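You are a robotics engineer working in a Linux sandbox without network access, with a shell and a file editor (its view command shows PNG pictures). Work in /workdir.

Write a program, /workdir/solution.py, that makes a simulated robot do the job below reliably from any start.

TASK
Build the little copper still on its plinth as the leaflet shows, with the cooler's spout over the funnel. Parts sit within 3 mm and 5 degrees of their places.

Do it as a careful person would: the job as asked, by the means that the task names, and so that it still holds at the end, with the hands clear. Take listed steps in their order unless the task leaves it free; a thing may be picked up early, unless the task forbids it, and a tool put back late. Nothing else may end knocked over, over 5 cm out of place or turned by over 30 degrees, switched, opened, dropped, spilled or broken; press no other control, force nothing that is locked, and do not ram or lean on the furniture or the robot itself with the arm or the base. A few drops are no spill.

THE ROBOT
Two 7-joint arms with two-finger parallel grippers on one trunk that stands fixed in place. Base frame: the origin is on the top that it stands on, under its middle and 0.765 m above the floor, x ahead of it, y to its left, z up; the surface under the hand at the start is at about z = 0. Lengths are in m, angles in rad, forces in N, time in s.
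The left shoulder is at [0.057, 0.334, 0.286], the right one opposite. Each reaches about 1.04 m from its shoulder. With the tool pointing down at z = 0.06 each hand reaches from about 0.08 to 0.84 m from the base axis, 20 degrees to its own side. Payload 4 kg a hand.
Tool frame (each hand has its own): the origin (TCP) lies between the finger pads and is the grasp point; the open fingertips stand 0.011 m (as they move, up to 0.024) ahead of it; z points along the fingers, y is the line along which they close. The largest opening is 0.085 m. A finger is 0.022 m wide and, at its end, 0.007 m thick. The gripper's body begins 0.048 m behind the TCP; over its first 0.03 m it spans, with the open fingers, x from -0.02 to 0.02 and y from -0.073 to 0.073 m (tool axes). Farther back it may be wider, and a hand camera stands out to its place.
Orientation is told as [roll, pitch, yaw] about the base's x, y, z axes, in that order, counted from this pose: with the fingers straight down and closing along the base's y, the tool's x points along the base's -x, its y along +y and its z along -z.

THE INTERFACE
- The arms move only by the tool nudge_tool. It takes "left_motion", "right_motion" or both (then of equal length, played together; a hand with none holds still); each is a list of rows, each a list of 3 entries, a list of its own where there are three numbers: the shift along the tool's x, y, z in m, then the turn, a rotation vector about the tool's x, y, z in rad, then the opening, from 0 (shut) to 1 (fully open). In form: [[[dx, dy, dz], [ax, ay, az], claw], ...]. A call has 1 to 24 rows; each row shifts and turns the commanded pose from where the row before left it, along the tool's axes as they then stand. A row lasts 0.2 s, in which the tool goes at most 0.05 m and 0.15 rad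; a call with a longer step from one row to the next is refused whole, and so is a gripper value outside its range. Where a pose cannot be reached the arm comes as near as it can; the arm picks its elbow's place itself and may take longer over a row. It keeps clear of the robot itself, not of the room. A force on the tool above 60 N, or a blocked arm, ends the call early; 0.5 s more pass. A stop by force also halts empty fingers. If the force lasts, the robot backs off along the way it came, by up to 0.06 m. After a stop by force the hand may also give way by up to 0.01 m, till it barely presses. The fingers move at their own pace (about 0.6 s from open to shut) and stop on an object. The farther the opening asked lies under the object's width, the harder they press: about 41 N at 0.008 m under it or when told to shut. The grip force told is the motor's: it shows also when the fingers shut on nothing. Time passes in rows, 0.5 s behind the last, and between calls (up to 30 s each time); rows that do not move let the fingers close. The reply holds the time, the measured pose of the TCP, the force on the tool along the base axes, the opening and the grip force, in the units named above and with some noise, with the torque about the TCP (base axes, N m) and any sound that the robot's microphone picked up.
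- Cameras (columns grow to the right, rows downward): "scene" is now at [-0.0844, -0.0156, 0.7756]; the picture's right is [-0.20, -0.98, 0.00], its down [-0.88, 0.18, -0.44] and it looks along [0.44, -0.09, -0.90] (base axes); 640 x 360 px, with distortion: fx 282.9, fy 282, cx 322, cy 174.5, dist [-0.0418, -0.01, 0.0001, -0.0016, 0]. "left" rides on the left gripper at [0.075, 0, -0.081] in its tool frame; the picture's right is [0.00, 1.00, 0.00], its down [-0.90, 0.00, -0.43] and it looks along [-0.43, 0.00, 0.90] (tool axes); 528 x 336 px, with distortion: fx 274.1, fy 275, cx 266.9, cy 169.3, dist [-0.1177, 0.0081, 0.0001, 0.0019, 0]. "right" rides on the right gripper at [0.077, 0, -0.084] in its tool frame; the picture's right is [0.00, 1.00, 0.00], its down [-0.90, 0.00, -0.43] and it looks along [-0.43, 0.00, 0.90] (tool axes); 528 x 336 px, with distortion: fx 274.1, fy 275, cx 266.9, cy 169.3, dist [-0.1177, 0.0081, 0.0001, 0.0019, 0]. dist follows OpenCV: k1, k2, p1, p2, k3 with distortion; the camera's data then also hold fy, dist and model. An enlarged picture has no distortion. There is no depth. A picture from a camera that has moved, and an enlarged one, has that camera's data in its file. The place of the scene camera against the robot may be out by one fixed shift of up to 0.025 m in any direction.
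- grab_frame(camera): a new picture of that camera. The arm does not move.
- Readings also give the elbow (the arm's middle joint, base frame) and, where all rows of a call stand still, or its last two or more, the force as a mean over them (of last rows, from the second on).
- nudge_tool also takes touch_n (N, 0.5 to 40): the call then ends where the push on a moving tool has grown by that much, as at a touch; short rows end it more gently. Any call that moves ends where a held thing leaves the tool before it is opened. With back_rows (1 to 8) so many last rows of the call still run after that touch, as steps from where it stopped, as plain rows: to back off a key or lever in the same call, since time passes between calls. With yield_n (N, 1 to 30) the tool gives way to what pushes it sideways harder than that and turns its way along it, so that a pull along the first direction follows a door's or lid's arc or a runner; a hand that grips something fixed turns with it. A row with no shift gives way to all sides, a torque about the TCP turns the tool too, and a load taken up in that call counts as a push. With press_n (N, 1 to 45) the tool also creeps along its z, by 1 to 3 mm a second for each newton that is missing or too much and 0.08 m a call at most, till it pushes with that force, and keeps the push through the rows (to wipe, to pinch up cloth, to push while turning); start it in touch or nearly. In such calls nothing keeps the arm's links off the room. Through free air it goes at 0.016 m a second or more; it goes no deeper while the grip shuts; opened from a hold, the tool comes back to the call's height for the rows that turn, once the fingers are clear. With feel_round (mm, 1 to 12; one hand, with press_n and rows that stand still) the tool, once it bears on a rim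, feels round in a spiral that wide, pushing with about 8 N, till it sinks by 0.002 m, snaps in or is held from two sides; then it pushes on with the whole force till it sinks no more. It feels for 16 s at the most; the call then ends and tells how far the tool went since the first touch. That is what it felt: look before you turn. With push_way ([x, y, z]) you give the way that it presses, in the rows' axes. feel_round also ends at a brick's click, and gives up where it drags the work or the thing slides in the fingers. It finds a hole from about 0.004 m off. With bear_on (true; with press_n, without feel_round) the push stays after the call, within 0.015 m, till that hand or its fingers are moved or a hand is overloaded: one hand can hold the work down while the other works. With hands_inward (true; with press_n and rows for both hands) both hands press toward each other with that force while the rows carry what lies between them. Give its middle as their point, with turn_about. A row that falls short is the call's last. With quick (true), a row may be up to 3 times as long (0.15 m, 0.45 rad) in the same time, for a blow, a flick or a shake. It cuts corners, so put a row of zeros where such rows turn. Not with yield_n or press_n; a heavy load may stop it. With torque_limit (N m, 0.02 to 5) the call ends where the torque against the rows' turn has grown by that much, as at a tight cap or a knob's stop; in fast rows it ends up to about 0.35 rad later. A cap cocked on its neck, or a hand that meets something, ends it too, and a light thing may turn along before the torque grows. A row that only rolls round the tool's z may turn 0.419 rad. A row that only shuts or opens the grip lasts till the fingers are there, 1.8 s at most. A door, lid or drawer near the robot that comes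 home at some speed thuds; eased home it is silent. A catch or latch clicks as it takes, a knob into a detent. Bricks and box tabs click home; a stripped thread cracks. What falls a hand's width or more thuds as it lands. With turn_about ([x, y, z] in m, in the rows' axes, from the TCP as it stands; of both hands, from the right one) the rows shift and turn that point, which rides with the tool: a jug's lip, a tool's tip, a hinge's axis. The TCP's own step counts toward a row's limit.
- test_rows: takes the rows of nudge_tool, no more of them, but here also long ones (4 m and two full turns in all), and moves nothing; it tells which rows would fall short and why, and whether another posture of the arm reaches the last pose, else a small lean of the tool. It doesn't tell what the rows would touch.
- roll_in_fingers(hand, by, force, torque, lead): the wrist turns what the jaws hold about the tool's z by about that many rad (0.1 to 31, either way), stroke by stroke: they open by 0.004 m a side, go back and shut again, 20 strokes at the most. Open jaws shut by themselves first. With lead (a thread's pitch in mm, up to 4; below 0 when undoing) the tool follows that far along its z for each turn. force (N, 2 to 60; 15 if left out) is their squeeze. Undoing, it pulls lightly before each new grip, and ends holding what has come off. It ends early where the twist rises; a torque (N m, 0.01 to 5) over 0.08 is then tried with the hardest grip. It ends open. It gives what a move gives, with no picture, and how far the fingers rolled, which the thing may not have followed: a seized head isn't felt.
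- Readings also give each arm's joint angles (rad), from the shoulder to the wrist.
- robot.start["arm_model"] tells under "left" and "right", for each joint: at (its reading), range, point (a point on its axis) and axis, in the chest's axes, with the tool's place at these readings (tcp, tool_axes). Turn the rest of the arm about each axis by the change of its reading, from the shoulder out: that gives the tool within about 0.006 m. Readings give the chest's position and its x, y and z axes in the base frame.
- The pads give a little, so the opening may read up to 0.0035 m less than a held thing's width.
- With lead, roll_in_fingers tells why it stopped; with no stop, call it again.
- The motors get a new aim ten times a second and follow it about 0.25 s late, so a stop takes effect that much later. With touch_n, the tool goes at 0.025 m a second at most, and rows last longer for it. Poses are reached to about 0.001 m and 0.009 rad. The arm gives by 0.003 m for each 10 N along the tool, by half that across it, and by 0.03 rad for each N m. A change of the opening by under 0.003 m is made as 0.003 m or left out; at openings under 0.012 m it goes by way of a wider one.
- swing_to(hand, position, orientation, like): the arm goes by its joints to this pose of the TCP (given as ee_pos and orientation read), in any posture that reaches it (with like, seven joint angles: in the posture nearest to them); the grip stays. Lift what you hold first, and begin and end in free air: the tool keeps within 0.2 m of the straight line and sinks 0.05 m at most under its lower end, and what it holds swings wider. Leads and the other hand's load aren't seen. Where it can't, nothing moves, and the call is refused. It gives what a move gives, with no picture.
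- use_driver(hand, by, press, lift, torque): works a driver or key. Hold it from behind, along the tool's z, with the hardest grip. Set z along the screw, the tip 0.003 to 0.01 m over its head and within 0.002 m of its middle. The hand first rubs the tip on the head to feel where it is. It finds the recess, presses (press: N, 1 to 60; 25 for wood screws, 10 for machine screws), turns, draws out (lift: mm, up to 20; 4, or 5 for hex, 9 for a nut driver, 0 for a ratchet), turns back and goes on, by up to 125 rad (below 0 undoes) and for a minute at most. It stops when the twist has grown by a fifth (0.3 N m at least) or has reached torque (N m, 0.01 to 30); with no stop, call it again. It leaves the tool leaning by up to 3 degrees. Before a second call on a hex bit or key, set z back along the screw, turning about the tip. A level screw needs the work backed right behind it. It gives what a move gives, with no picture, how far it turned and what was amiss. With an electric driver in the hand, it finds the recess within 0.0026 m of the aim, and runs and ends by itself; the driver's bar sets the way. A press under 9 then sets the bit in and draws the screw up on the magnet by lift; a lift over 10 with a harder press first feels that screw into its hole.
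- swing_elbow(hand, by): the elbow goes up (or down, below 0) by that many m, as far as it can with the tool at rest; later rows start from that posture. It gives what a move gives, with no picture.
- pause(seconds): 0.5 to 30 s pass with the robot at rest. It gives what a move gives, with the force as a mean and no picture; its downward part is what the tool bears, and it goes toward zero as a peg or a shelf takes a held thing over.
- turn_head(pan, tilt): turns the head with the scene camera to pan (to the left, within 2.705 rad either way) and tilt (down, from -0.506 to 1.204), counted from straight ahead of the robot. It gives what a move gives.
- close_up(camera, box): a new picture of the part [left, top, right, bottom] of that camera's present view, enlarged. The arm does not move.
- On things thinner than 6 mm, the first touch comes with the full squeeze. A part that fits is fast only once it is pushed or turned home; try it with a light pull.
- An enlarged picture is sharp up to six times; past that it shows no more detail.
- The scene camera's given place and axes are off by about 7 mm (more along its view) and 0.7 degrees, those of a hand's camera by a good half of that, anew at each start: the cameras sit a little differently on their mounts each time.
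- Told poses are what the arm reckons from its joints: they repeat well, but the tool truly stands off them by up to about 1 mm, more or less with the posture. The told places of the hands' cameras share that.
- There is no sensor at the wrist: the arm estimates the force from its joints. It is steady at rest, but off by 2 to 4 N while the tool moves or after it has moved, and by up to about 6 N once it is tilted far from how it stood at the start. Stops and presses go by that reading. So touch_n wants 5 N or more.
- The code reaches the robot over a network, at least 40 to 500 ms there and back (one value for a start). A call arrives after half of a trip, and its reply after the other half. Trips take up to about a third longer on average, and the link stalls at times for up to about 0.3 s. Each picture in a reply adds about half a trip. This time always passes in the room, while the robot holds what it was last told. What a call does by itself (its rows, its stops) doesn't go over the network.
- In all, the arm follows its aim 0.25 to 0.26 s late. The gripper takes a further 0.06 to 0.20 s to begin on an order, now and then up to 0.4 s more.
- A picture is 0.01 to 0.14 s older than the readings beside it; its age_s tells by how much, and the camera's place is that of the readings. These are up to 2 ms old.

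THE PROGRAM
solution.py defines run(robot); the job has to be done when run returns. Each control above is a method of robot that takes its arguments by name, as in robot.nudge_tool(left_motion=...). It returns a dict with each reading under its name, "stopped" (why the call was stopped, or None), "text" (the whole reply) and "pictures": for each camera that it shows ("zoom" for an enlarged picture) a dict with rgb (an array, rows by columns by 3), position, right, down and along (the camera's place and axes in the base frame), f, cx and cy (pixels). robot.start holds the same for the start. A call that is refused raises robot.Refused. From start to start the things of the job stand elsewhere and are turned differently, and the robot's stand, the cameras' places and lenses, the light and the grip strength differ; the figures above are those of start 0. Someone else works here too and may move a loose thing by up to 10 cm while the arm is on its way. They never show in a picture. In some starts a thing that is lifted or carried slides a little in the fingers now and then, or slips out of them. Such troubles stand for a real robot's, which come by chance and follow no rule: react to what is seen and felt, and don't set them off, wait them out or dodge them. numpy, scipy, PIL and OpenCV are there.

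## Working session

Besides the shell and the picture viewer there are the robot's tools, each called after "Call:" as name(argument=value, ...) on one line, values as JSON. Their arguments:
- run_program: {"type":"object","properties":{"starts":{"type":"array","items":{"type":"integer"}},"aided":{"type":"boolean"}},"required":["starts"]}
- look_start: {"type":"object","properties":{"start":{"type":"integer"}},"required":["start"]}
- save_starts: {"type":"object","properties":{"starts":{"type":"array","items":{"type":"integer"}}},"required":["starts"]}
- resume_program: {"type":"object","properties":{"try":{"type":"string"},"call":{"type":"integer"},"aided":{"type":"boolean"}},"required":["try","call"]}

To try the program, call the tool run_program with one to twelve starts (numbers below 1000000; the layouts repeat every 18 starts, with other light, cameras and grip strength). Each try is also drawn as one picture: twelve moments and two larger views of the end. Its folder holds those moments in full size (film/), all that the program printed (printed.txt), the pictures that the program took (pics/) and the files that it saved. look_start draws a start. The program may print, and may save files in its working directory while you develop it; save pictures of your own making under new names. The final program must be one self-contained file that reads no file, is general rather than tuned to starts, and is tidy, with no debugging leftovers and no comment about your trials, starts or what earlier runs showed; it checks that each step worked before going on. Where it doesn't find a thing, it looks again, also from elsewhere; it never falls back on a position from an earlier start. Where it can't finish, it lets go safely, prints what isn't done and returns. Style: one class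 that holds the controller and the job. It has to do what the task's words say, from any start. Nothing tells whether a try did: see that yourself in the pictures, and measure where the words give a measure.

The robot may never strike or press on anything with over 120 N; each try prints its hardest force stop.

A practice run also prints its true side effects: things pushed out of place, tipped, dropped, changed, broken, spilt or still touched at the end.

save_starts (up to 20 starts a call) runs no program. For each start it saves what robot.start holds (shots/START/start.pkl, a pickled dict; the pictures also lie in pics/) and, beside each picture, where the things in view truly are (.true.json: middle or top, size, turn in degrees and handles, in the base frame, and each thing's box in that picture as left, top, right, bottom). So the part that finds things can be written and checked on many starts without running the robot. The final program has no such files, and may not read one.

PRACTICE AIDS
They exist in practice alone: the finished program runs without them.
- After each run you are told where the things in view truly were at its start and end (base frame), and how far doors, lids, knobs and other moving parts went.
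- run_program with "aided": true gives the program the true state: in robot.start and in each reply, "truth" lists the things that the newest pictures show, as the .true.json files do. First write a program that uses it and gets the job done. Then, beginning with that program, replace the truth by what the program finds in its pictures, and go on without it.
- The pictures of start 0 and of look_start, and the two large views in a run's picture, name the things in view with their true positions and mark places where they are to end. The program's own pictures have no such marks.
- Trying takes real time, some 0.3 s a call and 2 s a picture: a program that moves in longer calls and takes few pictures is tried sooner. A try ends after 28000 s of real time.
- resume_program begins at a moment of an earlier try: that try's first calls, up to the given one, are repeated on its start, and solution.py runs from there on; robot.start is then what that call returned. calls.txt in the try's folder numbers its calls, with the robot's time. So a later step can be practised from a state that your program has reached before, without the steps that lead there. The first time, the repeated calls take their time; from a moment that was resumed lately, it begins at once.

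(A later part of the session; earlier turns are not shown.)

```bash
cd /workdir; cat dev/p5*.py dev/p6*.py
```

```text
# ---------------------------------------------------------- arms and hands

HANDS = ("left", "right")
SIDE = {"left": 1.0, "right": -1.0}
SHOULDER = np.array([0.06, 0.33, 0.286])
UPPER_ARM, FOREARM, WRIST_TO_TCP = 0.421, 0.314, 0.3095
SWIVEL = 30 * DEG
FINGERS_DOWN = np.diag([-1.0, 1.0, -1.0])
MAX_OPENING = 0.085
ROW_SHIFT, ROW_TURN, CALL_ROWS = 0.04, 0.135, 24


def tool_pose(position, roll=0.0, pitch=0.0, yaw=0.0):
    pose = pose_of(position)
    pose[:3, :3] = Rotation.from_euler("xyz", [roll, pitch, yaw]).as_matrix() @ FINGERS_DOWN
    return pose


def for_hand(hand, poses):
    """Mirrors tool poses of the left hand to this hand, or back."""
    mirror = np.diag([1, SIDE[hand], 1, 1])
    return mirror @ poses @ mirror


def forearms(wrists, swivel):
    """For stacked places of the left wrist, with the elbow swung out this far: the
    forearm's axes (y through the elbow's hinge, z along), the elbow's angle and its height."""
    span, way = np.linalg.norm(wrists - SHOULDER, axis=1, keepdims=True), unit(wrists - SHOULDER)
    ahead = np.clip((span ** 2 + UPPER_ARM ** 2 - FOREARM ** 2) / (2 * span * UPPER_ARM), -0.9999, 0.9999)
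    over = unit(UP - way * way[:, 2:])
    upper = ahead * way + np.sqrt(1 - ahead ** 2) * (np.cos(swivel) * over + np.sin(swivel) * np.cross(over, way))
    along = unit(span * way - UPPER_ARM * upper)
    hinge = unit(np.cross(upper, along))
    return np.stack([np.cross(hinge, along), hinge, along], -1), angle_between(upper, along), SHOULDER[2] + UPPER_ARM * upper[:, 2]


def wrist_joints(hand, poses, swivel):
    """The last four joint angles and the elbow's height for stacked tool poses."""
    poses = for_hand(hand, poses)
    axes, q4, elbow = forearms(poses[:, :3, 3] - WRIST_TO_TCP * poses[:, :3, 2], swivel)
    turn = np.moveaxis(np.swapaxes(axes, 1, 2) @ poses[:, :3, :3], 0, -1)
    return q4, np.arctan2(turn[1, 2], turn[0, 2]), np.arccos(np.clip(turn[2, 2], -1, 1)), np.arctan2(-turn[2, 1], turn[2, 0]), elbow


def joint_room(hand, poses):
    """How far (rad) stacked tool poses keep from joint limits, from stretched joints and from a low elbow."""
    q4, q5, q6, q7, elbow = np.stack([wrist_joints(hand, poses, swivel) for swivel in (0, SWIVEL)], axis=1)
    q7 = np.unwrap(q7, axis=0)
    return np.min([4 * (2.5 - q4), q4 - 0.5, 2.6 - np.abs(q5), 2 * (q6 - 0.2), 1.95 - q6, 3.0 - np.abs(q7), 6 * (elbow - 0.35)], axis=(0, 1))


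def tip_ahead(opening):
    """How far the fingertips stand ahead of the TCP; they swing on links."""
    return np.sqrt(0.057 ** 2 - (opening / 2 - 0.005) ** 2) - 0.0325


@cache
def hand_shape(opening):
    """The gripper with its camera and wrist in the tool's frame, and the room that each skin point needs."""
    y, tip = opening / 2 / MM, tip_ahead(opening) / MM
    knuckle = -62 - 25 * (y / 42.5) ** 1.3
    finger = [((-11, y, tip - 4), (11, y + 7, tip), 4), ((-11, y, tip - 38), (11, y + 7, tip - 4), 6),
              ((-7, y + 7, tip - 38), (7, y + 13.5, tip - 7), 8), ((-15, y, tip - 50), (15, y + 16, tip - 38), 11),
              ((-15, y + 8, tip - 62), (15, y + 34, tip - 44), 14), ((-14, 30, knuckle - 7), (14, max(66, y + 31), tip - 62), 20)]
    other = [((a[0], -b[1], a[2]), (b[0], -a[1], b[2]), step) for a, b, step in finger]
    body = [((-20, -41, -98), (20, 41, -48), 17), ((-55, -13, -118), (-32, 13, -82), 20),
            ((65, -15, -115), (99, 15, -86), 16), ((35, -54, -168), (80, 54, -140), 30)]
    blocks = [block(a, b, step, shows_edges=False) for a, b, step in finger + other + body]
    wrist = [[0.042 * np.cos(a), 0.042 * np.sin(a), z] for z in np.arange(-0.1, -0.37, -0.025) for a in np.arange(10) * np.pi / 5]
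    skin = np.vstack([b.skin for b in blocks] + [wrist])
    room = np.interp(skin[:, 2] / MM, [-150, tip - 45, tip - 15], [12 * MM, 5 * MM, 1.5 * MM])
    return Record(skin=skin, room=room, hull=ConvexHull(skin).vertices,
                  fingers=[shape_of(*blocks[:6]), shape_of(*blocks[6:12]), shape_of(blocks[12])])


def straight(start, end, step=ROW_SHIFT):
    """Poses on the straight way from one pose to another, without the first."""
    shift, turn = end[:3, 3] - start[:3, 3], turn_between(start, end)
    count = int(max(np.linalg.norm(shift) / step, np.linalg.norm(turn) / ROW_TURN)) + 1
    return np.array([twisted(start, np.r_[shift, turn] * k / count, start[:3, 3]) for k in range(1, count + 1)])


def sweep(hand, start, end):
    """Poses from start to end, a row apart, with the wrist going round the
    shoulder, its joints turning evenly and the tool's height changing evenly."""
    def between(pair):
        return np.linspace(*pair, 241)

    ends = for_hand(hand, np.array([start, end]))
    joints = between(np.transpose(wrist_joints("left", ends, SWIVEL / 2)[1:4]))
    turns = Rotation.from_euler("ZYZ", joints + [0, 0, np.pi]).as_matrix()
    wrists = ends[:, :3, 3] - WRIST_TO_TCP * ends[:, :3, 2]
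    flat = (wrists - SHOULDER) @ [1, 1j, 0]
    flat = between(np.abs(flat)) * np.exp(1j * between(np.angle(flat)))
    wrists, poses = np.c_[SHOULDER[0] + flat.real, SHOULDER[1] + flat.imag, between(wrists[:, 2])], between(ends)
    for _ in range(6):
        poses[:, :3, :3] = forearms(wrists, SWIVEL / 2)[0] @ turns
        poses[:, :3, 3] = wrists + WRIST_TO_TCP * poses[:, :3, 2]
        wrists[:, 2] += 0.5 * (between(ends[:, 2, 3]) - poses[:, 2, 3])
    steps = np.diff(poses, axis=0)
    rows = np.cumsum(np.maximum(np.linalg.norm(steps[:, :3, 3], axis=1) / ROW_SHIFT,
                                np.linalg.norm(steps[:, :3, :3], axis=(1, 2)) / (2 ** 0.5 * ROW_TURN)))
    marks = np.linspace(0, rows[-1], 2 + int(1.15 * rows[-1]))[1:-1]
    return [*for_hand(hand, poses[np.searchsorted(rows, marks)]), end]


def rows_along(start, path, claw):
    """The rows of nudge_tool that lead through a path of poses."""
    rows = []
    for pose in path:
        step = np.linalg.inv(start) @ pose
        rows.append([step[:3, 3].tolist(), Rotation.from_matrix(step[:3, :3]).as_rotvec().tolist(), claw])
        start = pose
    return rows


# ---------------------------------------------------------------- planning

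HOME_YAW = 150 * DEG
HOME = tool_pose((0.22, 0.63, 0.36), yaw=HOME_YAW)
PARKED = {hand: for_hand(hand, HOME) for hand in HANDS}
HOME_JOINTS = [-1.08, 0.07, 0.0, 1.62, 0.0, 1.45, 1.6]
PILLAR = shape_of(lathe([(0, 0), (56, 0), (56, 700), (0, 700)]))
PILLARS = [(PILLAR, pose_of(foot)) for foot in ((0.06, 0.33, 0), (0.06, -0.33, 0), (-0.03, 0, 0))]
IDLE_HAND = shape_of(block((-60, -80, -340), (100, 80, 15), 40))
SPINS = np.array([spun(angle) for angle in np.arange(0, 360, 15) * DEG])
STAND_OFF, ASIDE_RISE = 0.07, 0.013
DRAWN_BACK = pose_of(UP * -STAND_OFF)
OPEN_SPOT = np.array([0.4, 0.15])
CRUISE = 0.105  # clears any loose part, wherever it has been put
SPARE, RELEASE_SPARE = (16 * MM, 9 * MM), 8 * MM
COMFORT, FAIR_COST, REGRIP_COST = 8 * MM, 4.5, 1.0
TAKING, PUTTING = 0, 1


def gaps_to(obstacles, points, room):
    """For stacked sets of points, how much more than their room they keep from each obstacle."""
    low, high = points.min(axis=(0, 1)), points.max(axis=(0, 1))
    gaps = np.ones((len(obstacles), len(points)))
    for gap, (shape, pose) in zip(gaps, obstacles):
        centre = to_world(pose, shape.centre)
        if np.linalg.norm(centre - np.clip(centre, low, high)) < shape.reach + 0.03:
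            local = to_local(pose, points)
            near = np.all(np.abs(local - shape.centre) < shape.high - shape.centre + 0.03, axis=-1)
            distance = np.ones(near.shape)
            distance[near] = distance_to(shape, local[near])
            gap[:] = (distance - room).min(axis=1)
    return gaps


def crowding(poses, skin, room, obstacles):
    """A cost for stacked poses of a skin that grows as it nears the table or a
    thing, and is infinite where it lacks its room."""
    points = to_world(poses, skin)
    gaps = np.vstack([(points[..., 2] - room).min(axis=1), gaps_to(obstacles, points, room)])
    return np.where(gaps < 0, np.inf, np.maximum(1 - gaps / COMFORT, 0) ** 2).sum(axis=0)


def crowding_along(poses, opening, ways, lengths, obstacles, cost):
    """Adds to a cost the worst crowding of the hand as it draws away from each pose."""
    hand, worst = hand_shape(opening), np.zeros(len(poses))
    for length in lengths:
        left = np.isfinite(cost + worst)
        if left.any():
            there = shifted(poses, ways * length)[left]
            worst[left] = np.maximum(worst[left], crowding(there, hand.skin, hand.room, obstacles))
    return cost + worst


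def posture_cost(hand, poses, way, length):
    """A cost for tool poses that lean or that come near the arm's limits, there or further along a way."""
    room = np.minimum(joint_room(hand, poses), joint_room(hand, shifted(poses, way * length)))
    lean = angle_between(poses[:, :3, 2], -UP)
    return np.where((room > 0.08) & (lean < 100 * DEG), 0.8 * (lean / (45 * DEG)) ** 1.5 + 2 * np.maximum(0.35 - room, 0), np.inf)


@cache
def grips_of(name):
    """The ways to hold a part. Each has tool poses in the part's frame, spun
    about the held cylinder, with costs that favour a long line of contact."""
    shape, grips = SHAPES[name], []
    for rank, (foot, top, radius) in enumerate(np.array(shape.grips) * MM):
        heights = np.linspace(top - 4.5 * MM, foot + 4.5 * MM, 1 + int((top - foot) / (14 * MM)))
        line, width = UP * np.linspace(foot, top, 120)[:, None], 2 * radius
        tip, thin = tip_ahead(width), radius < 6 * MM
        depths, asides = ((3.2, 4.5, 7.5, 11), (0, 6, -8)) if thin else ((1.3, 2.5, 4.5, 7.5, 11), (0, 6))
        for height, depth, aside, lean in product(heights, depths, asides, range(-165, 181, 15)):
            base = tool_pose(UP * height, pitch=lean * DEG) @ pose_of((np.sign(np.sin(2 * lean * DEG)) * aside * MM, 0, depth * MM - tip))
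            x, _, z = to_local(base, line).T
            contact = (top - foot) * np.mean((np.abs(x) < 10 * MM) & (z < tip) & (z > tip - 35 * MM)) / MM
            shallow = depth < 0.07 * min(abs(lean), 180 - abs(lean), 45 if thin else 60)
            if contact < 5.4 or shallow or (aside and (lean % 90 == 0 or top - foot > 15 * MM)):
                continue
            poses = shape.grip_frames[rank] @ SPINS @ base
            trial = poses[:1] if shape.round else poses
            gaps = [gaps_to([(shape, np.eye(4))], to_world(shifted(trial, -trial[:, :3, 2] * back), hand.skin), hand.room * share)
                    for hand, share, back in [(hand_shape(width + 3 * MM), 0.2, 0)]
                    + [(hand_shape(width + SPARE[1]), 0.6, back) for back in np.arange(0, STAND_OFF, 0.01)]]
            cost = 0.3 * rank + 0.04 * (max(16 - contact, 0) + max(7.5 - depth, 0) + abs(aside)) + 0.2 * max(8 - contact, 0) ** 2
            cost = np.where(np.min(gaps, axis=(0, 1)) > 0, cost, np.inf) * np.ones(len(poses))
            if np.isfinite(cost).any():
                grips.append(Record(poses=poses, width=width, cost=cost))
    return grips


def way_out(shape, pose, parts):
    """The direction in which a part comes free of the others: straight up, unless one overhangs it."""
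    def scraping(way):
        points = to_world(np.array([shifted(pose, way * length) for length in np.arange(4, 70, 6) * MM]), shape.skin)
        return np.maximum(-gaps_to(parts, points, 0.5 * MM).min(axis=1), 0).sum() + 5 * MM * (1 - way[2]) ** 0.5

    return min(tilted((0, 25, 50))[:, :, 2], key=scraping)


def seat_of(name, poses):
    """Where a part belongs, from the poses of the things that take it."""
    _, *hosts = SEATS[name]
    points = np.array([to_world(poses[host], np.multiply(point, MM)) for host, point, _ in hosts])
    own = np.mean([point for _, _, point in hosts], axis=0) * MM
    yaw = heading(poses["plinth"]) if len(hosts) == 1 else np.arctan2(*(points[1] - points[0])[1::-1])
    return pose_of(points.mean(axis=0), UP * yaw) @ pose_of(-own)


def alike(shape, a, b, shift, turn):
    """Whether two poses of a shape differ by less than this; a round shape's spin does not count."""
    angle = angle_between(a[:3, 2], b[:3, 2]) if shape.round else np.linalg.norm(turn_between(a, b))
    return np.linalg.norm(to_world(a, shape.centre) - to_world(b, shape.centre)) < shift and angle < turn


def resting_poses(name, poses):
    """Poses at which a part can be put aside: on the freest spot of the bare table ahead
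    of either tray, and for a pipe that has left them, in its bushes."""
    shape, stand = SHAPES[name], poses["cooler tray"] @ PIPE_STAND
    rests = [stand] if name == "pipe" and not (name in poses and alike(shape, poses[name], stand, 0.01, 10 * DEG)) else []
    taken = cKDTree(np.vstack([to_world(pose, SHAPES[other].skin) for other, pose in poses.items() if other != name])[:, :2])
    turns = [turn for tilt in RESTING_TILTS[name]
             for turn in turned([0] if shape.round and tilt % 180 == 0 else range(0, 360, 45), rolls=[-tilt])]
    for tray, side in (("boiler tray", 1), ("cooler tray", -1)):
        grid = to_world(poses[tray], np.array(list(product(range(190, 301, 10), range(-20, 71, 10), [0]))) * [MM, side * MM, 0])
        free = taken.query(grid[:, :2])[0]
        best = np.argmax(np.minimum(free, 0.1) - 0.1 * grid[:, 0])
        if free[best] > shape.reach + 0.01:
            rests += [posed(shape, turn, grid[best] - UP * ((shape.skin - shape.centre) @ turn[2]).min()) for turn in turns]
    return rests


def taking_costs(picks, width, way, obstacles, cost):
    """Adds to a cost the crowding of the hand as it comes to a part and lifts it, for each spare opening."""
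    cost = crowding_along(picks, width, way, (0, 0.012, 0.03, 0.05), obstacles, cost)
    return np.array([crowding_along(picks, width + spare, -picks[:, :3, 2], (0, 0.01, 0.022, 0.036, 0.052, STAND_OFF),
                                    obstacles, cost + 0.4 * rank) for rank, spare in enumerate(SPARE)])


def placing_cost(places, width, rise, obstacles, cost):
    """Adds to a cost the crowding of the hand as it lowers a part, lets go and draws back."""
    cost = crowding_along(places, width, UP, np.linspace(0, rise, 4), obstacles, cost)
    return crowding_along(places, width + RELEASE_SPARE, -places[:, :3, 2], (0, 0.015, 0.035, STAND_OFF), obstacles, cost)


def holding_costs(tools, grips, rise, shunned):
    """For tool poses by state, grip and spin: the costs of taking and of putting with either
    hand, and a first guess at the crowding, from the table alone. Grips like the
    shunned tool poses are taken only for want of others."""
    hands = [hand_shape(grip.width) for grip in grips]
    guess = np.stack([2 * crowding(tools[:, g].reshape(-1, 4, 4), hand.skin[hand.hull], hand.room[hand.hull], [])
                      .reshape(len(tools), -1) + 0.15 for g, hand in enumerate(hands)], axis=1)
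    own = np.zeros(guess.shape) + [grip.cost for grip in grips]
    own[0] += sum(np.sum(tools[0, ..., :3, :3] * tried[:3, :3], axis=(-1, -2)) > 2.7 for tried in shunned)
    able = np.isfinite(guess + own) & (tools[..., 2, 2] < 0.2)
    poses, costs = tools[able], np.full((2, *able.shape, len(HANDS)), np.inf)
    for h, hand in enumerate(HANDS):
        costs[TAKING, able, h] = (own[able] + posture_cost(hand, poses, -poses[:, :3, 2], STAND_OFF)
                                  + 2 * np.maximum(-SIDE[hand] * poses[:, 1, 3], 0) + 0.03 * np.abs(wrist_joints(hand, poses, 0)[3]))
        costs[PUTTING, able, h] = posture_cost(hand, poses, UP, rise + 0.05)
    return costs, guess


def cheapest_series(costs, goal):
    """The cost and the legs (from state, to state, hold) of the cheapest way from
    the first state to a goal, given the costs of taking and putting by state and hold."""
    taking, putting = costs.reshape(2, len(goal), -1)
    to_go = np.where(goal, 0, np.inf)
    for _ in range(5):
        landing = putting + (to_go + REGRIP_COST * ~goal)[:, None]
        leaving = taking + landing.min(axis=0)
        to_go = np.where(goal, 0, leaving.min(axis=1))
    state, legs = 0, []
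    while np.isfinite(to_go[0]) and not goal[state]:
        hold = leaving[state].argmin()
        legs.append((state, state := landing[:, hold].argmin(), np.unravel_index(hold, costs.shape[2:])))
    return to_go[0], legs


def plan_carry(name, pose, goals, rise, obstacles, rests=(), shunned=(), limit=30):
    """The first carry of the best series that takes a part from its pose, if need be by way
    of rests, to one of the goals, onto which it is lowered by rise; None if all cost over
    the limit. Crowding is worked out only for the holds of the series that looks best so far."""
    shape, grips, states = SHAPES[name], grips_of(name), np.array([pose, *rests, *goals])
    goal, way = np.arange(len(states)) > len(rests), way_out(shape, pose, [(s, p) for s, p in obstacles if s.grips])
    tools = states[:, None, None] @ np.array([grip.poses for grip in grips])
    plain, guess = holding_costs(tools, grips, rise, shunned)
    costs, checked = plain + guess[..., None], {}
    while True:
        cost, legs = cheapest_series(costs.min(axis=3, keepdims=True) if shape.round else costs, goal)
        holds = {(phase, leg[phase], leg[2][0]) for leg in legs for phase in (TAKING, PUTTING)}
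        if cost > limit or holds <= checked.keys():
            break
        for key in holds - checked.keys():
            phase, state, g = key
            start = np.where(np.isfinite(plain[key]).any(axis=1), 0, np.inf)
            checked[key] = (placing_cost(tools[state, g], grips[g].width, rise if goal[state] else ASIDE_RISE, obstacles, start)[None]
                            if phase == PUTTING else taking_costs(tools[state, g], grips[g].width, UP if state else way, obstacles, start))
            costs[key] = plain[key] + checked[key].min(axis=0)[:, None]
    if cost > limit:
        return None
    _, state, (g, spin, h) = legs[0]
    spin = costs[TAKING, 0, g, :, h].argmin() if shape.round else spin
    return Record(cost=cost, name=name, hand=HANDS[h], grip=grips[g].poses[spin], width=grips[g].width, way=way, goal=states[state],
                  opening=grips[g].width + SPARE[checked[TAKING, 0, g][:, spin].argmin()])


def plan_place(held, tool, goals, rise, obstacles):
    """The tool pose that best brings a part, as it is held, to one of the goals,
    with that goal's index; earlier goals are preferred. None if there is none."""
    shape = SHAPES[held.name]
    spins = SPINS if shape.round else SPINS[:1]
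    in_hand = held.planned if alike(shape, held.planned, held.pose, 3 * MM, 4 * DEG) else held.pose
    places = np.concatenate([goal @ spins for goal in goals]) @ np.linalg.inv(in_hand)
    index = np.arange(len(places)) // len(spins)
    cost = posture_cost(held.hand, places, UP, rise + 0.05) + 2 * (index > 0) - 0.1 * np.sum(places[:, :3, :3] * tool[:3, :3], axis=(1, 2))
    cost = placing_cost(places, held.width, rise, obstacles, cost)
    return Record(place=places[cost.argmin()], index=index[cost.argmin()]) if np.isfinite(cost.min()) else None


def obstacles_among(poses, *left_out):
    return PILLARS + [(SHAPES[name], pose) for name, pose in poses.items() if name not in left_out]


def plan_step(name, poses, loose, shunned):
    """The next carry toward seating a part: onto its seat if a fair grip allows it, else to a
    place where it can be gripped anew, else a carry of the loose part that is in the way."""
    pose, seat, rise = poses[name], seat_of(name, poses), SEATS[name][0] * MM
    descent = to_world(np.array([shifted(seat, UP * height) for height in np.linspace(0, rise + 0.05, 8)]), SHAPES[name].skin)

    def seating(*left_out):
        obstacles = obstacles_among(poses, name, *left_out)
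        if np.any(gaps_to([(SHAPES[other], poses[other]) for other in set(loose) - {name, *left_out}], descent, 10 * MM) < 0):
            return None
        return (plan_carry(name, pose, [seat], rise, obstacles, (), shunned[name], FAIR_COST)
                or plan_carry(name, pose, [seat], rise, obstacles, resting_poses(name, poses), shunned[name]))

    if plan := seating():
        return plan
    gaps = {other: min(np.linalg.norm(poses[other][:2, 3] - p[:2, 3]) for p in (pose, seat)) - SHAPES[other].reach
            for other in loose if other != name}
    near = [other for other in sorted(gaps, key=gaps.get) if gaps[other] < 0.1]
    if not near or not seating(*near):
        return None
    plans = (plan_carry(other, poses[other], resting_poses(other, poses), ASIDE_RISE, obstacles_among(poses, other), (), shunned[other])
             for other in chain(filter(seating, near), near))
    return next(filter(None, plans), None)


def aimed(mount, target, yaw, pitch, distance):
    """The tool pose from which a camera on this mount sees a target, clear above the fingers."""
    pose = tool_pose((0, 0, 0), pitch=pitch * DEG, yaw=yaw * DEG)
    return shifted(pose, target - to_world(pose @ mount, unit(np.array([0, -0.2, 1])) * distance))


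def plan_look(hand, mount, target, direction, distance, obstacles):
    """The cost and the tool pose of the best look at a target from about this direction and distance."""
    stops = list(product(range(0, 360, 20), (-30, -15, 0, 15, 30), distance * np.array([1, 1.2, 1.45, 1.75])))
    poses = np.array([aimed(mount, target, *stop) for stop in stops])
    sight = (poses @ mount)[:, :3, 3] - target
    cost = (posture_cost(hand, poses, UP, 0.05) + 4 * angle_between(sight, direction)
            + np.linalg.norm(sight, axis=1) / distance + np.where(poses[:, 2, 3] < CRUISE + 0.02, np.inf, 0))
    cost = crowding_along(poses, MAX_OPENING, UP, (-0.015, 0.02), obstacles, cost)
    return cost.min(), poses[cost.argmin()]


def plan_route(hand, start, end, opening, load, obstacles):
    """The lowest free path between two tool poses: up, across and down, if need be by
    way of the open middle of the table. The load holds points of a carried part in
    the tool's frame. None if there is none."""
    shape = hand_shape(opening)
    skin, room = np.vstack([shape.skin, load]), np.r_[np.maximum(shape.room, 8 * MM), np.full(len(load), 9 * MM)]
    limit = min(0, joint_room(hand, start[None])[0] - 0.05)

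    def free(path, first_room, last_room):
        fine = np.concatenate([straight(a, b, 0.015) for a, b in zip(path, path[1:])])
        rooms = np.linspace(first_room, last_room, len(fine) + 1)[1:]
        return joint_room(hand, fine).min() > limit and np.isfinite(crowding(fine, skin, rooms, obstacles)).all()

    def over(pose, height, load_room):
        """A free pose at this height, straight over a pose or else slanting toward the open table."""
        tight, snug = (np.r_[0.5 * shape.room, np.full(len(load), r)] for r in (load_room, 0))
        inward = unit(np.r_[OPEN_SPOT * [1, SIDE[hand]] - pose[:2, 3], 0])
        for drift in (0, 0.04, 0.1, 0.18):
            top = shifted(pose, UP * max(height - pose[2, 3], 0) + inward * drift)
            if free([top, top], room, room) and (free([top, pose], room, snug) if drift else free([top, pose], tight, tight)):
                return top
        return None

    def cruising(pose):
        return pose[2, 3] + CRUISE - (skin @ pose[2, :3] + pose[2, 3]).min()

    lowest = min(start[2, 3], end[2, 3])
    if np.linalg.norm(end[:2, 3] - start[:2, 3]) > 0.08:
        lowest = max(lowest, cruising(start), cruising(end))
    for height in np.arange(lowest, 0.5, 0.02):
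        if (first := over(start, height, -0.01)) is None or (last := over(end, height, 0)) is None:
            continue
        inward = [shifted(pose, [max(0.35 - pose[0, 3], 0), -0.3 * pose[1, 3], 0]) for pose in (first, last)]
        for stops in ([first, last], [first, inward[1], last], [first, inward[0], last], [first, *inward, last]):
            across = [pose for a, b in zip(stops, stops[1:]) for pose in sweep(hand, a, b)]
            if free([first, *across], room, room):
                return [first, first, *across, last, end]
    return None
```

```bash
cd /workdir; sed -n 1,270p dev/p7*.py
```

```text
# ------------------------------------------------------------------ the job

# Looks of the left hand, mirrored for the right: the spot (x, y), the tool's yaw and pitch (degrees), the distance.
TOUR = [(0.22, 0.36, 165, 0, 0.37), (0.29, 0.33, 90, 0, 0.37), (0.42, 0.36, 25, 0, 0.37), (0.26, 0.31, 20, 8, 0.37),
        (0.34, 0.06, -15, 0, 0.35), (0.40, 0.24, 180, 0, 0.37), (0.28, 0.17, 230, 10, 0.35)]
PLINTH_LOOKS = [(175, 0, 0.24), (85, -12, 0.27), (30, 18, 0.24)]
FAR_SPOTS = [(0.12, 0.45), (0.08, 0.17), (0.25, 0.0), (0.43, 0.1), (0.56, 0.38)]
SURVEY_BOX, WHOLE_BOX = [89, 5, 439, 228], [0, 0, 528, 336]
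MOUTH = 0.032 * np.array([[1, 0, 0], [-1, 0, 0], [0, 1, 0], [0, -1, 0]])
SQUEEZE, TOUCH, HOVER = 13 * MM, 8.0, 0.022
FEEDBACK = np.repeat([0.6, 0.3], 3)
WOUND_UP = 2.3
SEEN, CERTAIN = 0.3, 0.44
MAX_STEPS, MAX_TROUBLES = 64, 6


class StillBuilder:
    """Drives the robot, keeps track of where things are, and builds the still.
    A step that goes wrong raises RuntimeError; a fresh look and another try follow."""

    def __init__(self, robot):
        self.robot, self.reading, self.lens = robot, robot.start, robot.start["pictures"]
        self.aim = {hand: self.tool(hand) for hand in HANDS}
        self.opening = dict.fromkeys(HANDS, MAX_OPENING)
        self.told_mount = {hand: np.linalg.inv(self.aim[hand]) @ camera_pose(self.lens[hand]) for hand in HANDS}
        self.mount = dict(self.told_mount)
        self.poses, self.built, self.held = {}, [], None
        self.shunned, self.refuted = ({name: [] for name in SEATS} for _ in range(2))
        self.doubts, self.tours = set(), Counter()

    # Moving

    def tool(self, hand):
        return tool_pose(self.reading[hand + "_ee_pos"], *self.reading[hand + "_orientation"])

    def holds(self, hand):
        return self.held is not None and self.held.hand == hand

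    def move(self, hand, stops, step=ROW_SHIFT, **options):
        """Leads the tool straight from stop to stop; tells whether it got to the end.
        Rows count from the robot's own aim, of which the readings are a noisy copy."""
        path = np.concatenate([straight(a, b, step) for a, b in zip([self.aim[hand], *stops], stops)])
        for first in range(0, len(path), CALL_ROWS):
            leg = path[first:first + CALL_ROWS]
            rows = rows_along(self.aim[hand], leg, self.opening[hand] / MAX_OPENING)
            self.reading = self.robot.nudge_tool(**{hand + "_motion": rows}, **options)
            tool, aim, stopped = self.tool(hand), leg[-1], self.reading["stopped"]
            if stopped:
                aim = min(straight(self.aim[hand], aim, 0.2 * MM), key=lambda pose: np.linalg.norm((pose - tool)[:3, 3]))
            gap = np.r_[(tool - aim)[:3, 3], turn_between(aim, tool)]
            near = np.linalg.norm(gap[:3]) < 7 * MM and np.linalg.norm(gap[3:]) < 0.04
            self.aim[hand] = tool if not near else aim if stopped else twisted(aim, gap * FEEDBACK, aim[:3, 3])
            if self.holds(hand) and self.reading[hand + "_width"] < self.held.width - 5 * MM:
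                name, self.held = self.held.name, None
                raise RuntimeError(f"the {name} slipped out of the fingers")
            if stopped or not near:
                return False
        return True

    def go(self, hand, pose, step=ROW_SHIFT, **options):
        return self.move(hand, [pose], step, **options)

    def set_fingers(self, hand, opening):
        self.opening[hand] = opening
        self.move(hand, [self.aim[hand]] * 2)

    def lift_to(self, hand, height, step=ROW_SHIFT):
        return self.go(hand, shifted(self.aim[hand], UP * max(height - self.aim[hand][2, 3], 0)), step)

    def can_follow(self, hand, stops):
        rows = rows_along(self.aim[hand], stops, self.opening[hand] / MAX_OPENING)
        return "fall short" not in self.robot.test_rows(**{hand + "_motion": rows})["text"]

    def travel(self, hand, end, opening=None):
        """Takes the tool to a pose along a free route, with the other hand out of the way.
        Fingers that are to narrow do so before it, and those that are to widen after it."""
        other = HANDS[hand == "left"]
        if end is not PARKED[hand]:
            self.park(other)
            if np.abs(self.reading[hand + "_joint angles"][:3]).max() > WOUND_UP and not self.holds(hand):
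                self.park(hand)
        opening = opening or self.opening[hand]
        load = to_world(self.held.pose, SHAPES[self.held.name].skin) if self.holds(hand) else np.zeros((0, 3))
        width = self.held.width if self.holds(hand) else min(opening, self.opening[hand])
        route = plan_route(hand, self.aim[hand], end, width, load, obstacles_among(self.poses) + [(IDLE_HAND, self.aim[other])])
        if route is None:
            raise RuntimeError(f"the {hand} hand finds no free way")
        if opening < self.opening[hand]:
            self.set_fingers(hand, opening)
        if not self.move(hand, route):
            raise RuntimeError(f"the {hand} arm fell short of where it was sent")
        if opening > self.opening[hand]:
            self.set_fingers(hand, opening)

    def is_parked(self, hand):
        return np.linalg.norm((self.aim[hand] - PARKED[hand])[:3, 3]) < 0.02

    def park(self, hand):
        """Takes an empty hand out of the way, and its arm back to its home posture."""
        if not self.is_parked(hand):
            with suppress(RuntimeError):
                self.travel(hand, PARKED[hand])
        if not self.is_parked(hand) or np.abs(np.subtract(self.reading[hand + "_joint angles"], HOME_JOINTS)).max() > 0.8:
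            self.unwind(hand)

    def unwind(self, hand):
        """Lifts an empty hand clear of everything and swings the arm to its home posture."""
        self.lift_to(hand, HOME[2, 3] + 0.02, 0.02)
        self.reading = self.robot.swing_to(hand=hand, position=PARKED[hand][:3, 3].tolist(), like=HOME_JOINTS,
                                           orientation=[0.0, 0.0, SIDE[hand] * HOME_YAW])
        self.aim[hand] = self.tool(hand)

    # Seeing

    def look(self, hand, points=None, box=SURVEY_BOX):
        """A view of these points, or else of a box of the hand camera's picture."""
        if points is not None:
            box = zoom_box(self.lens[hand], self.tool(hand) @ self.mount[hand], points)
        picture = self.robot.close_up(camera=hand, box=box)["pictures"]["zoom"]
        tool = camera_pose(picture) @ np.linalg.inv(self.told_mount[hand])
        width = round(max(self.reading[hand + "_width"], 0), 3)
        fingers = [(finger, tool, -1.0 * MM) for finger in hand_shape(width).fingers]
        load = [(SHAPES[self.held.name], tool @ self.held.pose, -2 * MM)] if self.holds(hand) else []
        return view_of(picture, tool @ self.mount[hand], hand=hand, tool=tool, fingers=fingers, blockers=fingers + load)

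    def look_from(self, hand, target, yaw, pitch, distance):
        """A wide view from a set stop, or from the nearest one that the arm and the still allow."""
        fingers = hand_shape(MAX_OPENING)
        poses = np.array([aimed(self.mount[hand], target, SIDE[hand] * (yaw + turn), pitch, distance + more)
                          for more, turn in product((0, 0.04, 0.08, 0.12), (0, 15, -15, 30, -30))])
        free = np.isfinite(crowding(poses, fingers.skin, 0.02, obstacles_among(self.poses)[len(PILLARS):]))
        self.travel(hand, poses[np.argmax(free & (joint_room(hand, poses) > 0.03))], MAX_OPENING)
        return self.look(hand)

    def look_at(self, target, direction, distance, points=None):
        """A view of a target from about this direction, by the hand that suits best."""
        plans = {hand: plan_look(hand, self.mount[hand], target, direction, distance, obstacles_among(self.poses)) for hand in HANDS}
        hand = min(plans, key=lambda hand: plans[hand][0] + 2 * np.linalg.norm(self.aim[hand][:2, 3] - target[:2]))
        self.travel(hand, plans[hand][1], MAX_OPENING)
        return self.look(hand, points)

    def tour(self, hand):
        """Views of this hand's half of the table, each time from slightly other places."""
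        turn = (0, -12, 12)[self.tours[hand] % 3]
        self.tours[hand] += 1
        return [self.look_from(hand, (x, SIDE[hand] * y, 0.02), yaw + turn, *stop) for x, y, yaw, *stop in TOUR]

    def outline(self, name):
        return to_world(self.poses[name], SHAPES[name].skin)

    def others(self, name):
        return obstacles_among(self.poses, name)[len(PILLARS):]

    def loose(self):
        return [name for name in SEATS if name in self.poses and name not in self.built]

    def missing(self):
        return [name for name in SEATS if name not in self.poses]

    def next_part(self):
        return next((name for name in SEATS if name not in self.built), None)

    def fit_standing(self, views, name, pose, shift):
        """Fits the plinth or a seated part, whose height is known."""
        turn = [0.002, 0.002, 0.005] if name == "plinth" else [0.01, 0.01, 0.03]
        return fit_pose(views, SHAPES[name], pose, [shift, shift, 0.05 * MM], turn, self.others(name))

    def fit_loose(self, views, name):
        return fit_resting(views, SHAPES[name], self.poses[name], 2 * MM, 0.06, self.others(name))

    def find_plinth(self, views):
        return search(views, OUTLINED_PLINTH, turned(range(0, 360, 4)), 0, *PLINTH_REGION, slack=4)[0].pose

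    def survey(self):
        """Finds the plinth, sets the hand cameras right on it, and finds all else."""
        views = self.tour("left") + self.tour("right")
        plinth = self.find_plinth(views)
        near = [self.look_from(hand, plinth[:3, 3] + UP * 0.02, *stop) for hand in HANDS[::-1] for stop in PLINTH_LOOKS]
        corrections, plinth, trust = calibrate(views + near, SHAPES["plinth"], plinth)
        if trust < 5:
            raise RuntimeError("the plinth is not seen clearly")
        self.mount = {hand: self.mount[hand] @ corrections[hand] for hand in HANDS}
        self.poses["plinth"] = plinth
        for name, region in FURNITURE.items():
            guesses = search(views, SHAPES[name], turned(np.arange(-21, 22, 1.5)), SHAPES[name].low[2], *np.array(region))
            fits = [fit_pose(views, SHAPES[name], g.pose, [5 * MM, 5 * MM, 0.05 * MM], [0.001, 0.001, 0.02]) for g in guesses[:3]]
            self.poses[name] = max(fits, key=lambda fit: fit.support).pose
        self.find_missing(views)

    def confirm(self, name, view=None):
        """Fits a loose part anew in a close view and tells whether it is there; if not, it counts as missing."""
        shape = SHAPES[name]
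        view = view or self.look_at(to_world(self.poses[name], shape.centre), np.array([0.2, 0, 1]), 0.22, self.outline(name))
        fit = self.fit_loose([view], name)
        if plausibility([view], name, fit, self.others(name)) < SEEN - 0.05:
            self.refuted[name].append(self.poses.pop(name))
            return False
        self.poses[name] = fit.pose
        return True

    def pick_out(self, views, names, region, stages=STAGES):
        """Seeks these parts in the views, and takes a close look at each doubtful find."""
        found = identify(views, names, self.poses, self.refuted, region, stages)
        self.poses.update({name: find.pose for name, find in found.items()})
        for name, find in found.items():
            if find.score < CERTAIN:
                self.confirm(name)

    def find_missing(self, views):
        """Finds the parts whose place is unknown, looking farther afield if need be."""
        self.pick_out(views, self.missing(), TABLE)
        for side in (1, -1):
            if self.missing():
                views += [self.look_at(np.array([x, side * y, 0.02]), np.array([lean, -0.2 * side, 1]), 0.3)
                          for x, y in FAR_SPOTS for lean in (-0.2, 0.4)]
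                self.pick_out(views, self.missing(), WHOLE_TABLE)

    def find_at_seat(self, name):
        """Looks whether a lost part has fallen into its seat, or onto it."""
        shape, seat = SHAPES[name], seat_of(name, self.poses)
        views = [self.look_at(to_world(seat, shape.centre), np.array([-0.3, side, 1]), 0.24) for side in (0.4, -0.4)]
        fit = self.fit_standing(views, name, seat, 1.5 * MM)
        if fit.support > SEEN + 0.2 and colour_gap(views, name, fit.pose) < 0.5:
            self.poses[name] = fit.pose
        else:
            stages = [(True, seat[2, 3] + SEATS[name][0] * MM * share) for share in (0.3, 1)]
            self.pick_out(views, [name], around(seat[:3, 3], 0.04), stages)

    def take_stock(self):
        """Looks over the table anew and follows up whatever has left its place."""
        views = self.tour("left") + self.tour("right")
        before = self.poses["plinth"]
        fit = self.fit_standing(views, "plinth", before, 2 * MM)
        if fit.support < SEEN + 0.1:
            fit = fit_pose(views, SHAPES["plinth"], self.find_plinth(views), [5 * MM, 5 * MM, 0.05 * MM], [0.001, 0.001, 0.05], rounds=3)
        if fit.support > SEEN + 0.1:
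            for name in ["plinth", *self.built]:
                self.poses[name] = fit.pose @ np.linalg.inv(before) @ self.poses[name]
        for name in self.built[::-1]:
            fit = self.fit_standing(views, name, self.poses[name], 2 * MM)
            if fit.count > 300 and fit.support < SEEN - 0.1:
                self.built.remove(name)
        for name in self.loose():
            fit = self.fit_loose(views, name)
            if fit.support > SEEN:
                self.poses[name] = fit.pose
            elif fit.count > 100:
                del self.poses[name]
        if self.next_part() in self.missing():
            self.find_at_seat(self.next_part())
        self.find_missing(views)

    def find_yaw(self, name):
        """Reads the spin of the tub from its spout, or of the coil from its link, from
        three sides; one look does if it shows clearly that the part sits as it should."""
        shape, first, seat, views = SHAPES[name], self.poses[name], seat_of(name, self.poses), []
        for side in (0, 120, 240):
            outward = unit((first @ spun(side * DEG))[:3, :2] @ shape.telltale.centre[:2])
            views.append(self.look_at(to_world(first, shape.centre), UP + 0.35 * outward, 0.2, self.outline(name)))
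            fit = fit_pose(views, shape, self.poses[name], 2 * MM, 0.03, self.others(name))
            if fit.support < SEEN:
                raise RuntimeError(f"the {name} is not where it was")
            self.poses[name], margin = best_yaw(views, shape, fit.pose, self.others(name))
            if margin > 2.5 and alike(shape, self.poses[name], seat, 2.5 * MM, 2 * DEG):
                return

    def check_unmoved(self, views, names, occasion):
        """Raises if one of these things should show in the views but does not; once for each occasion."""
```

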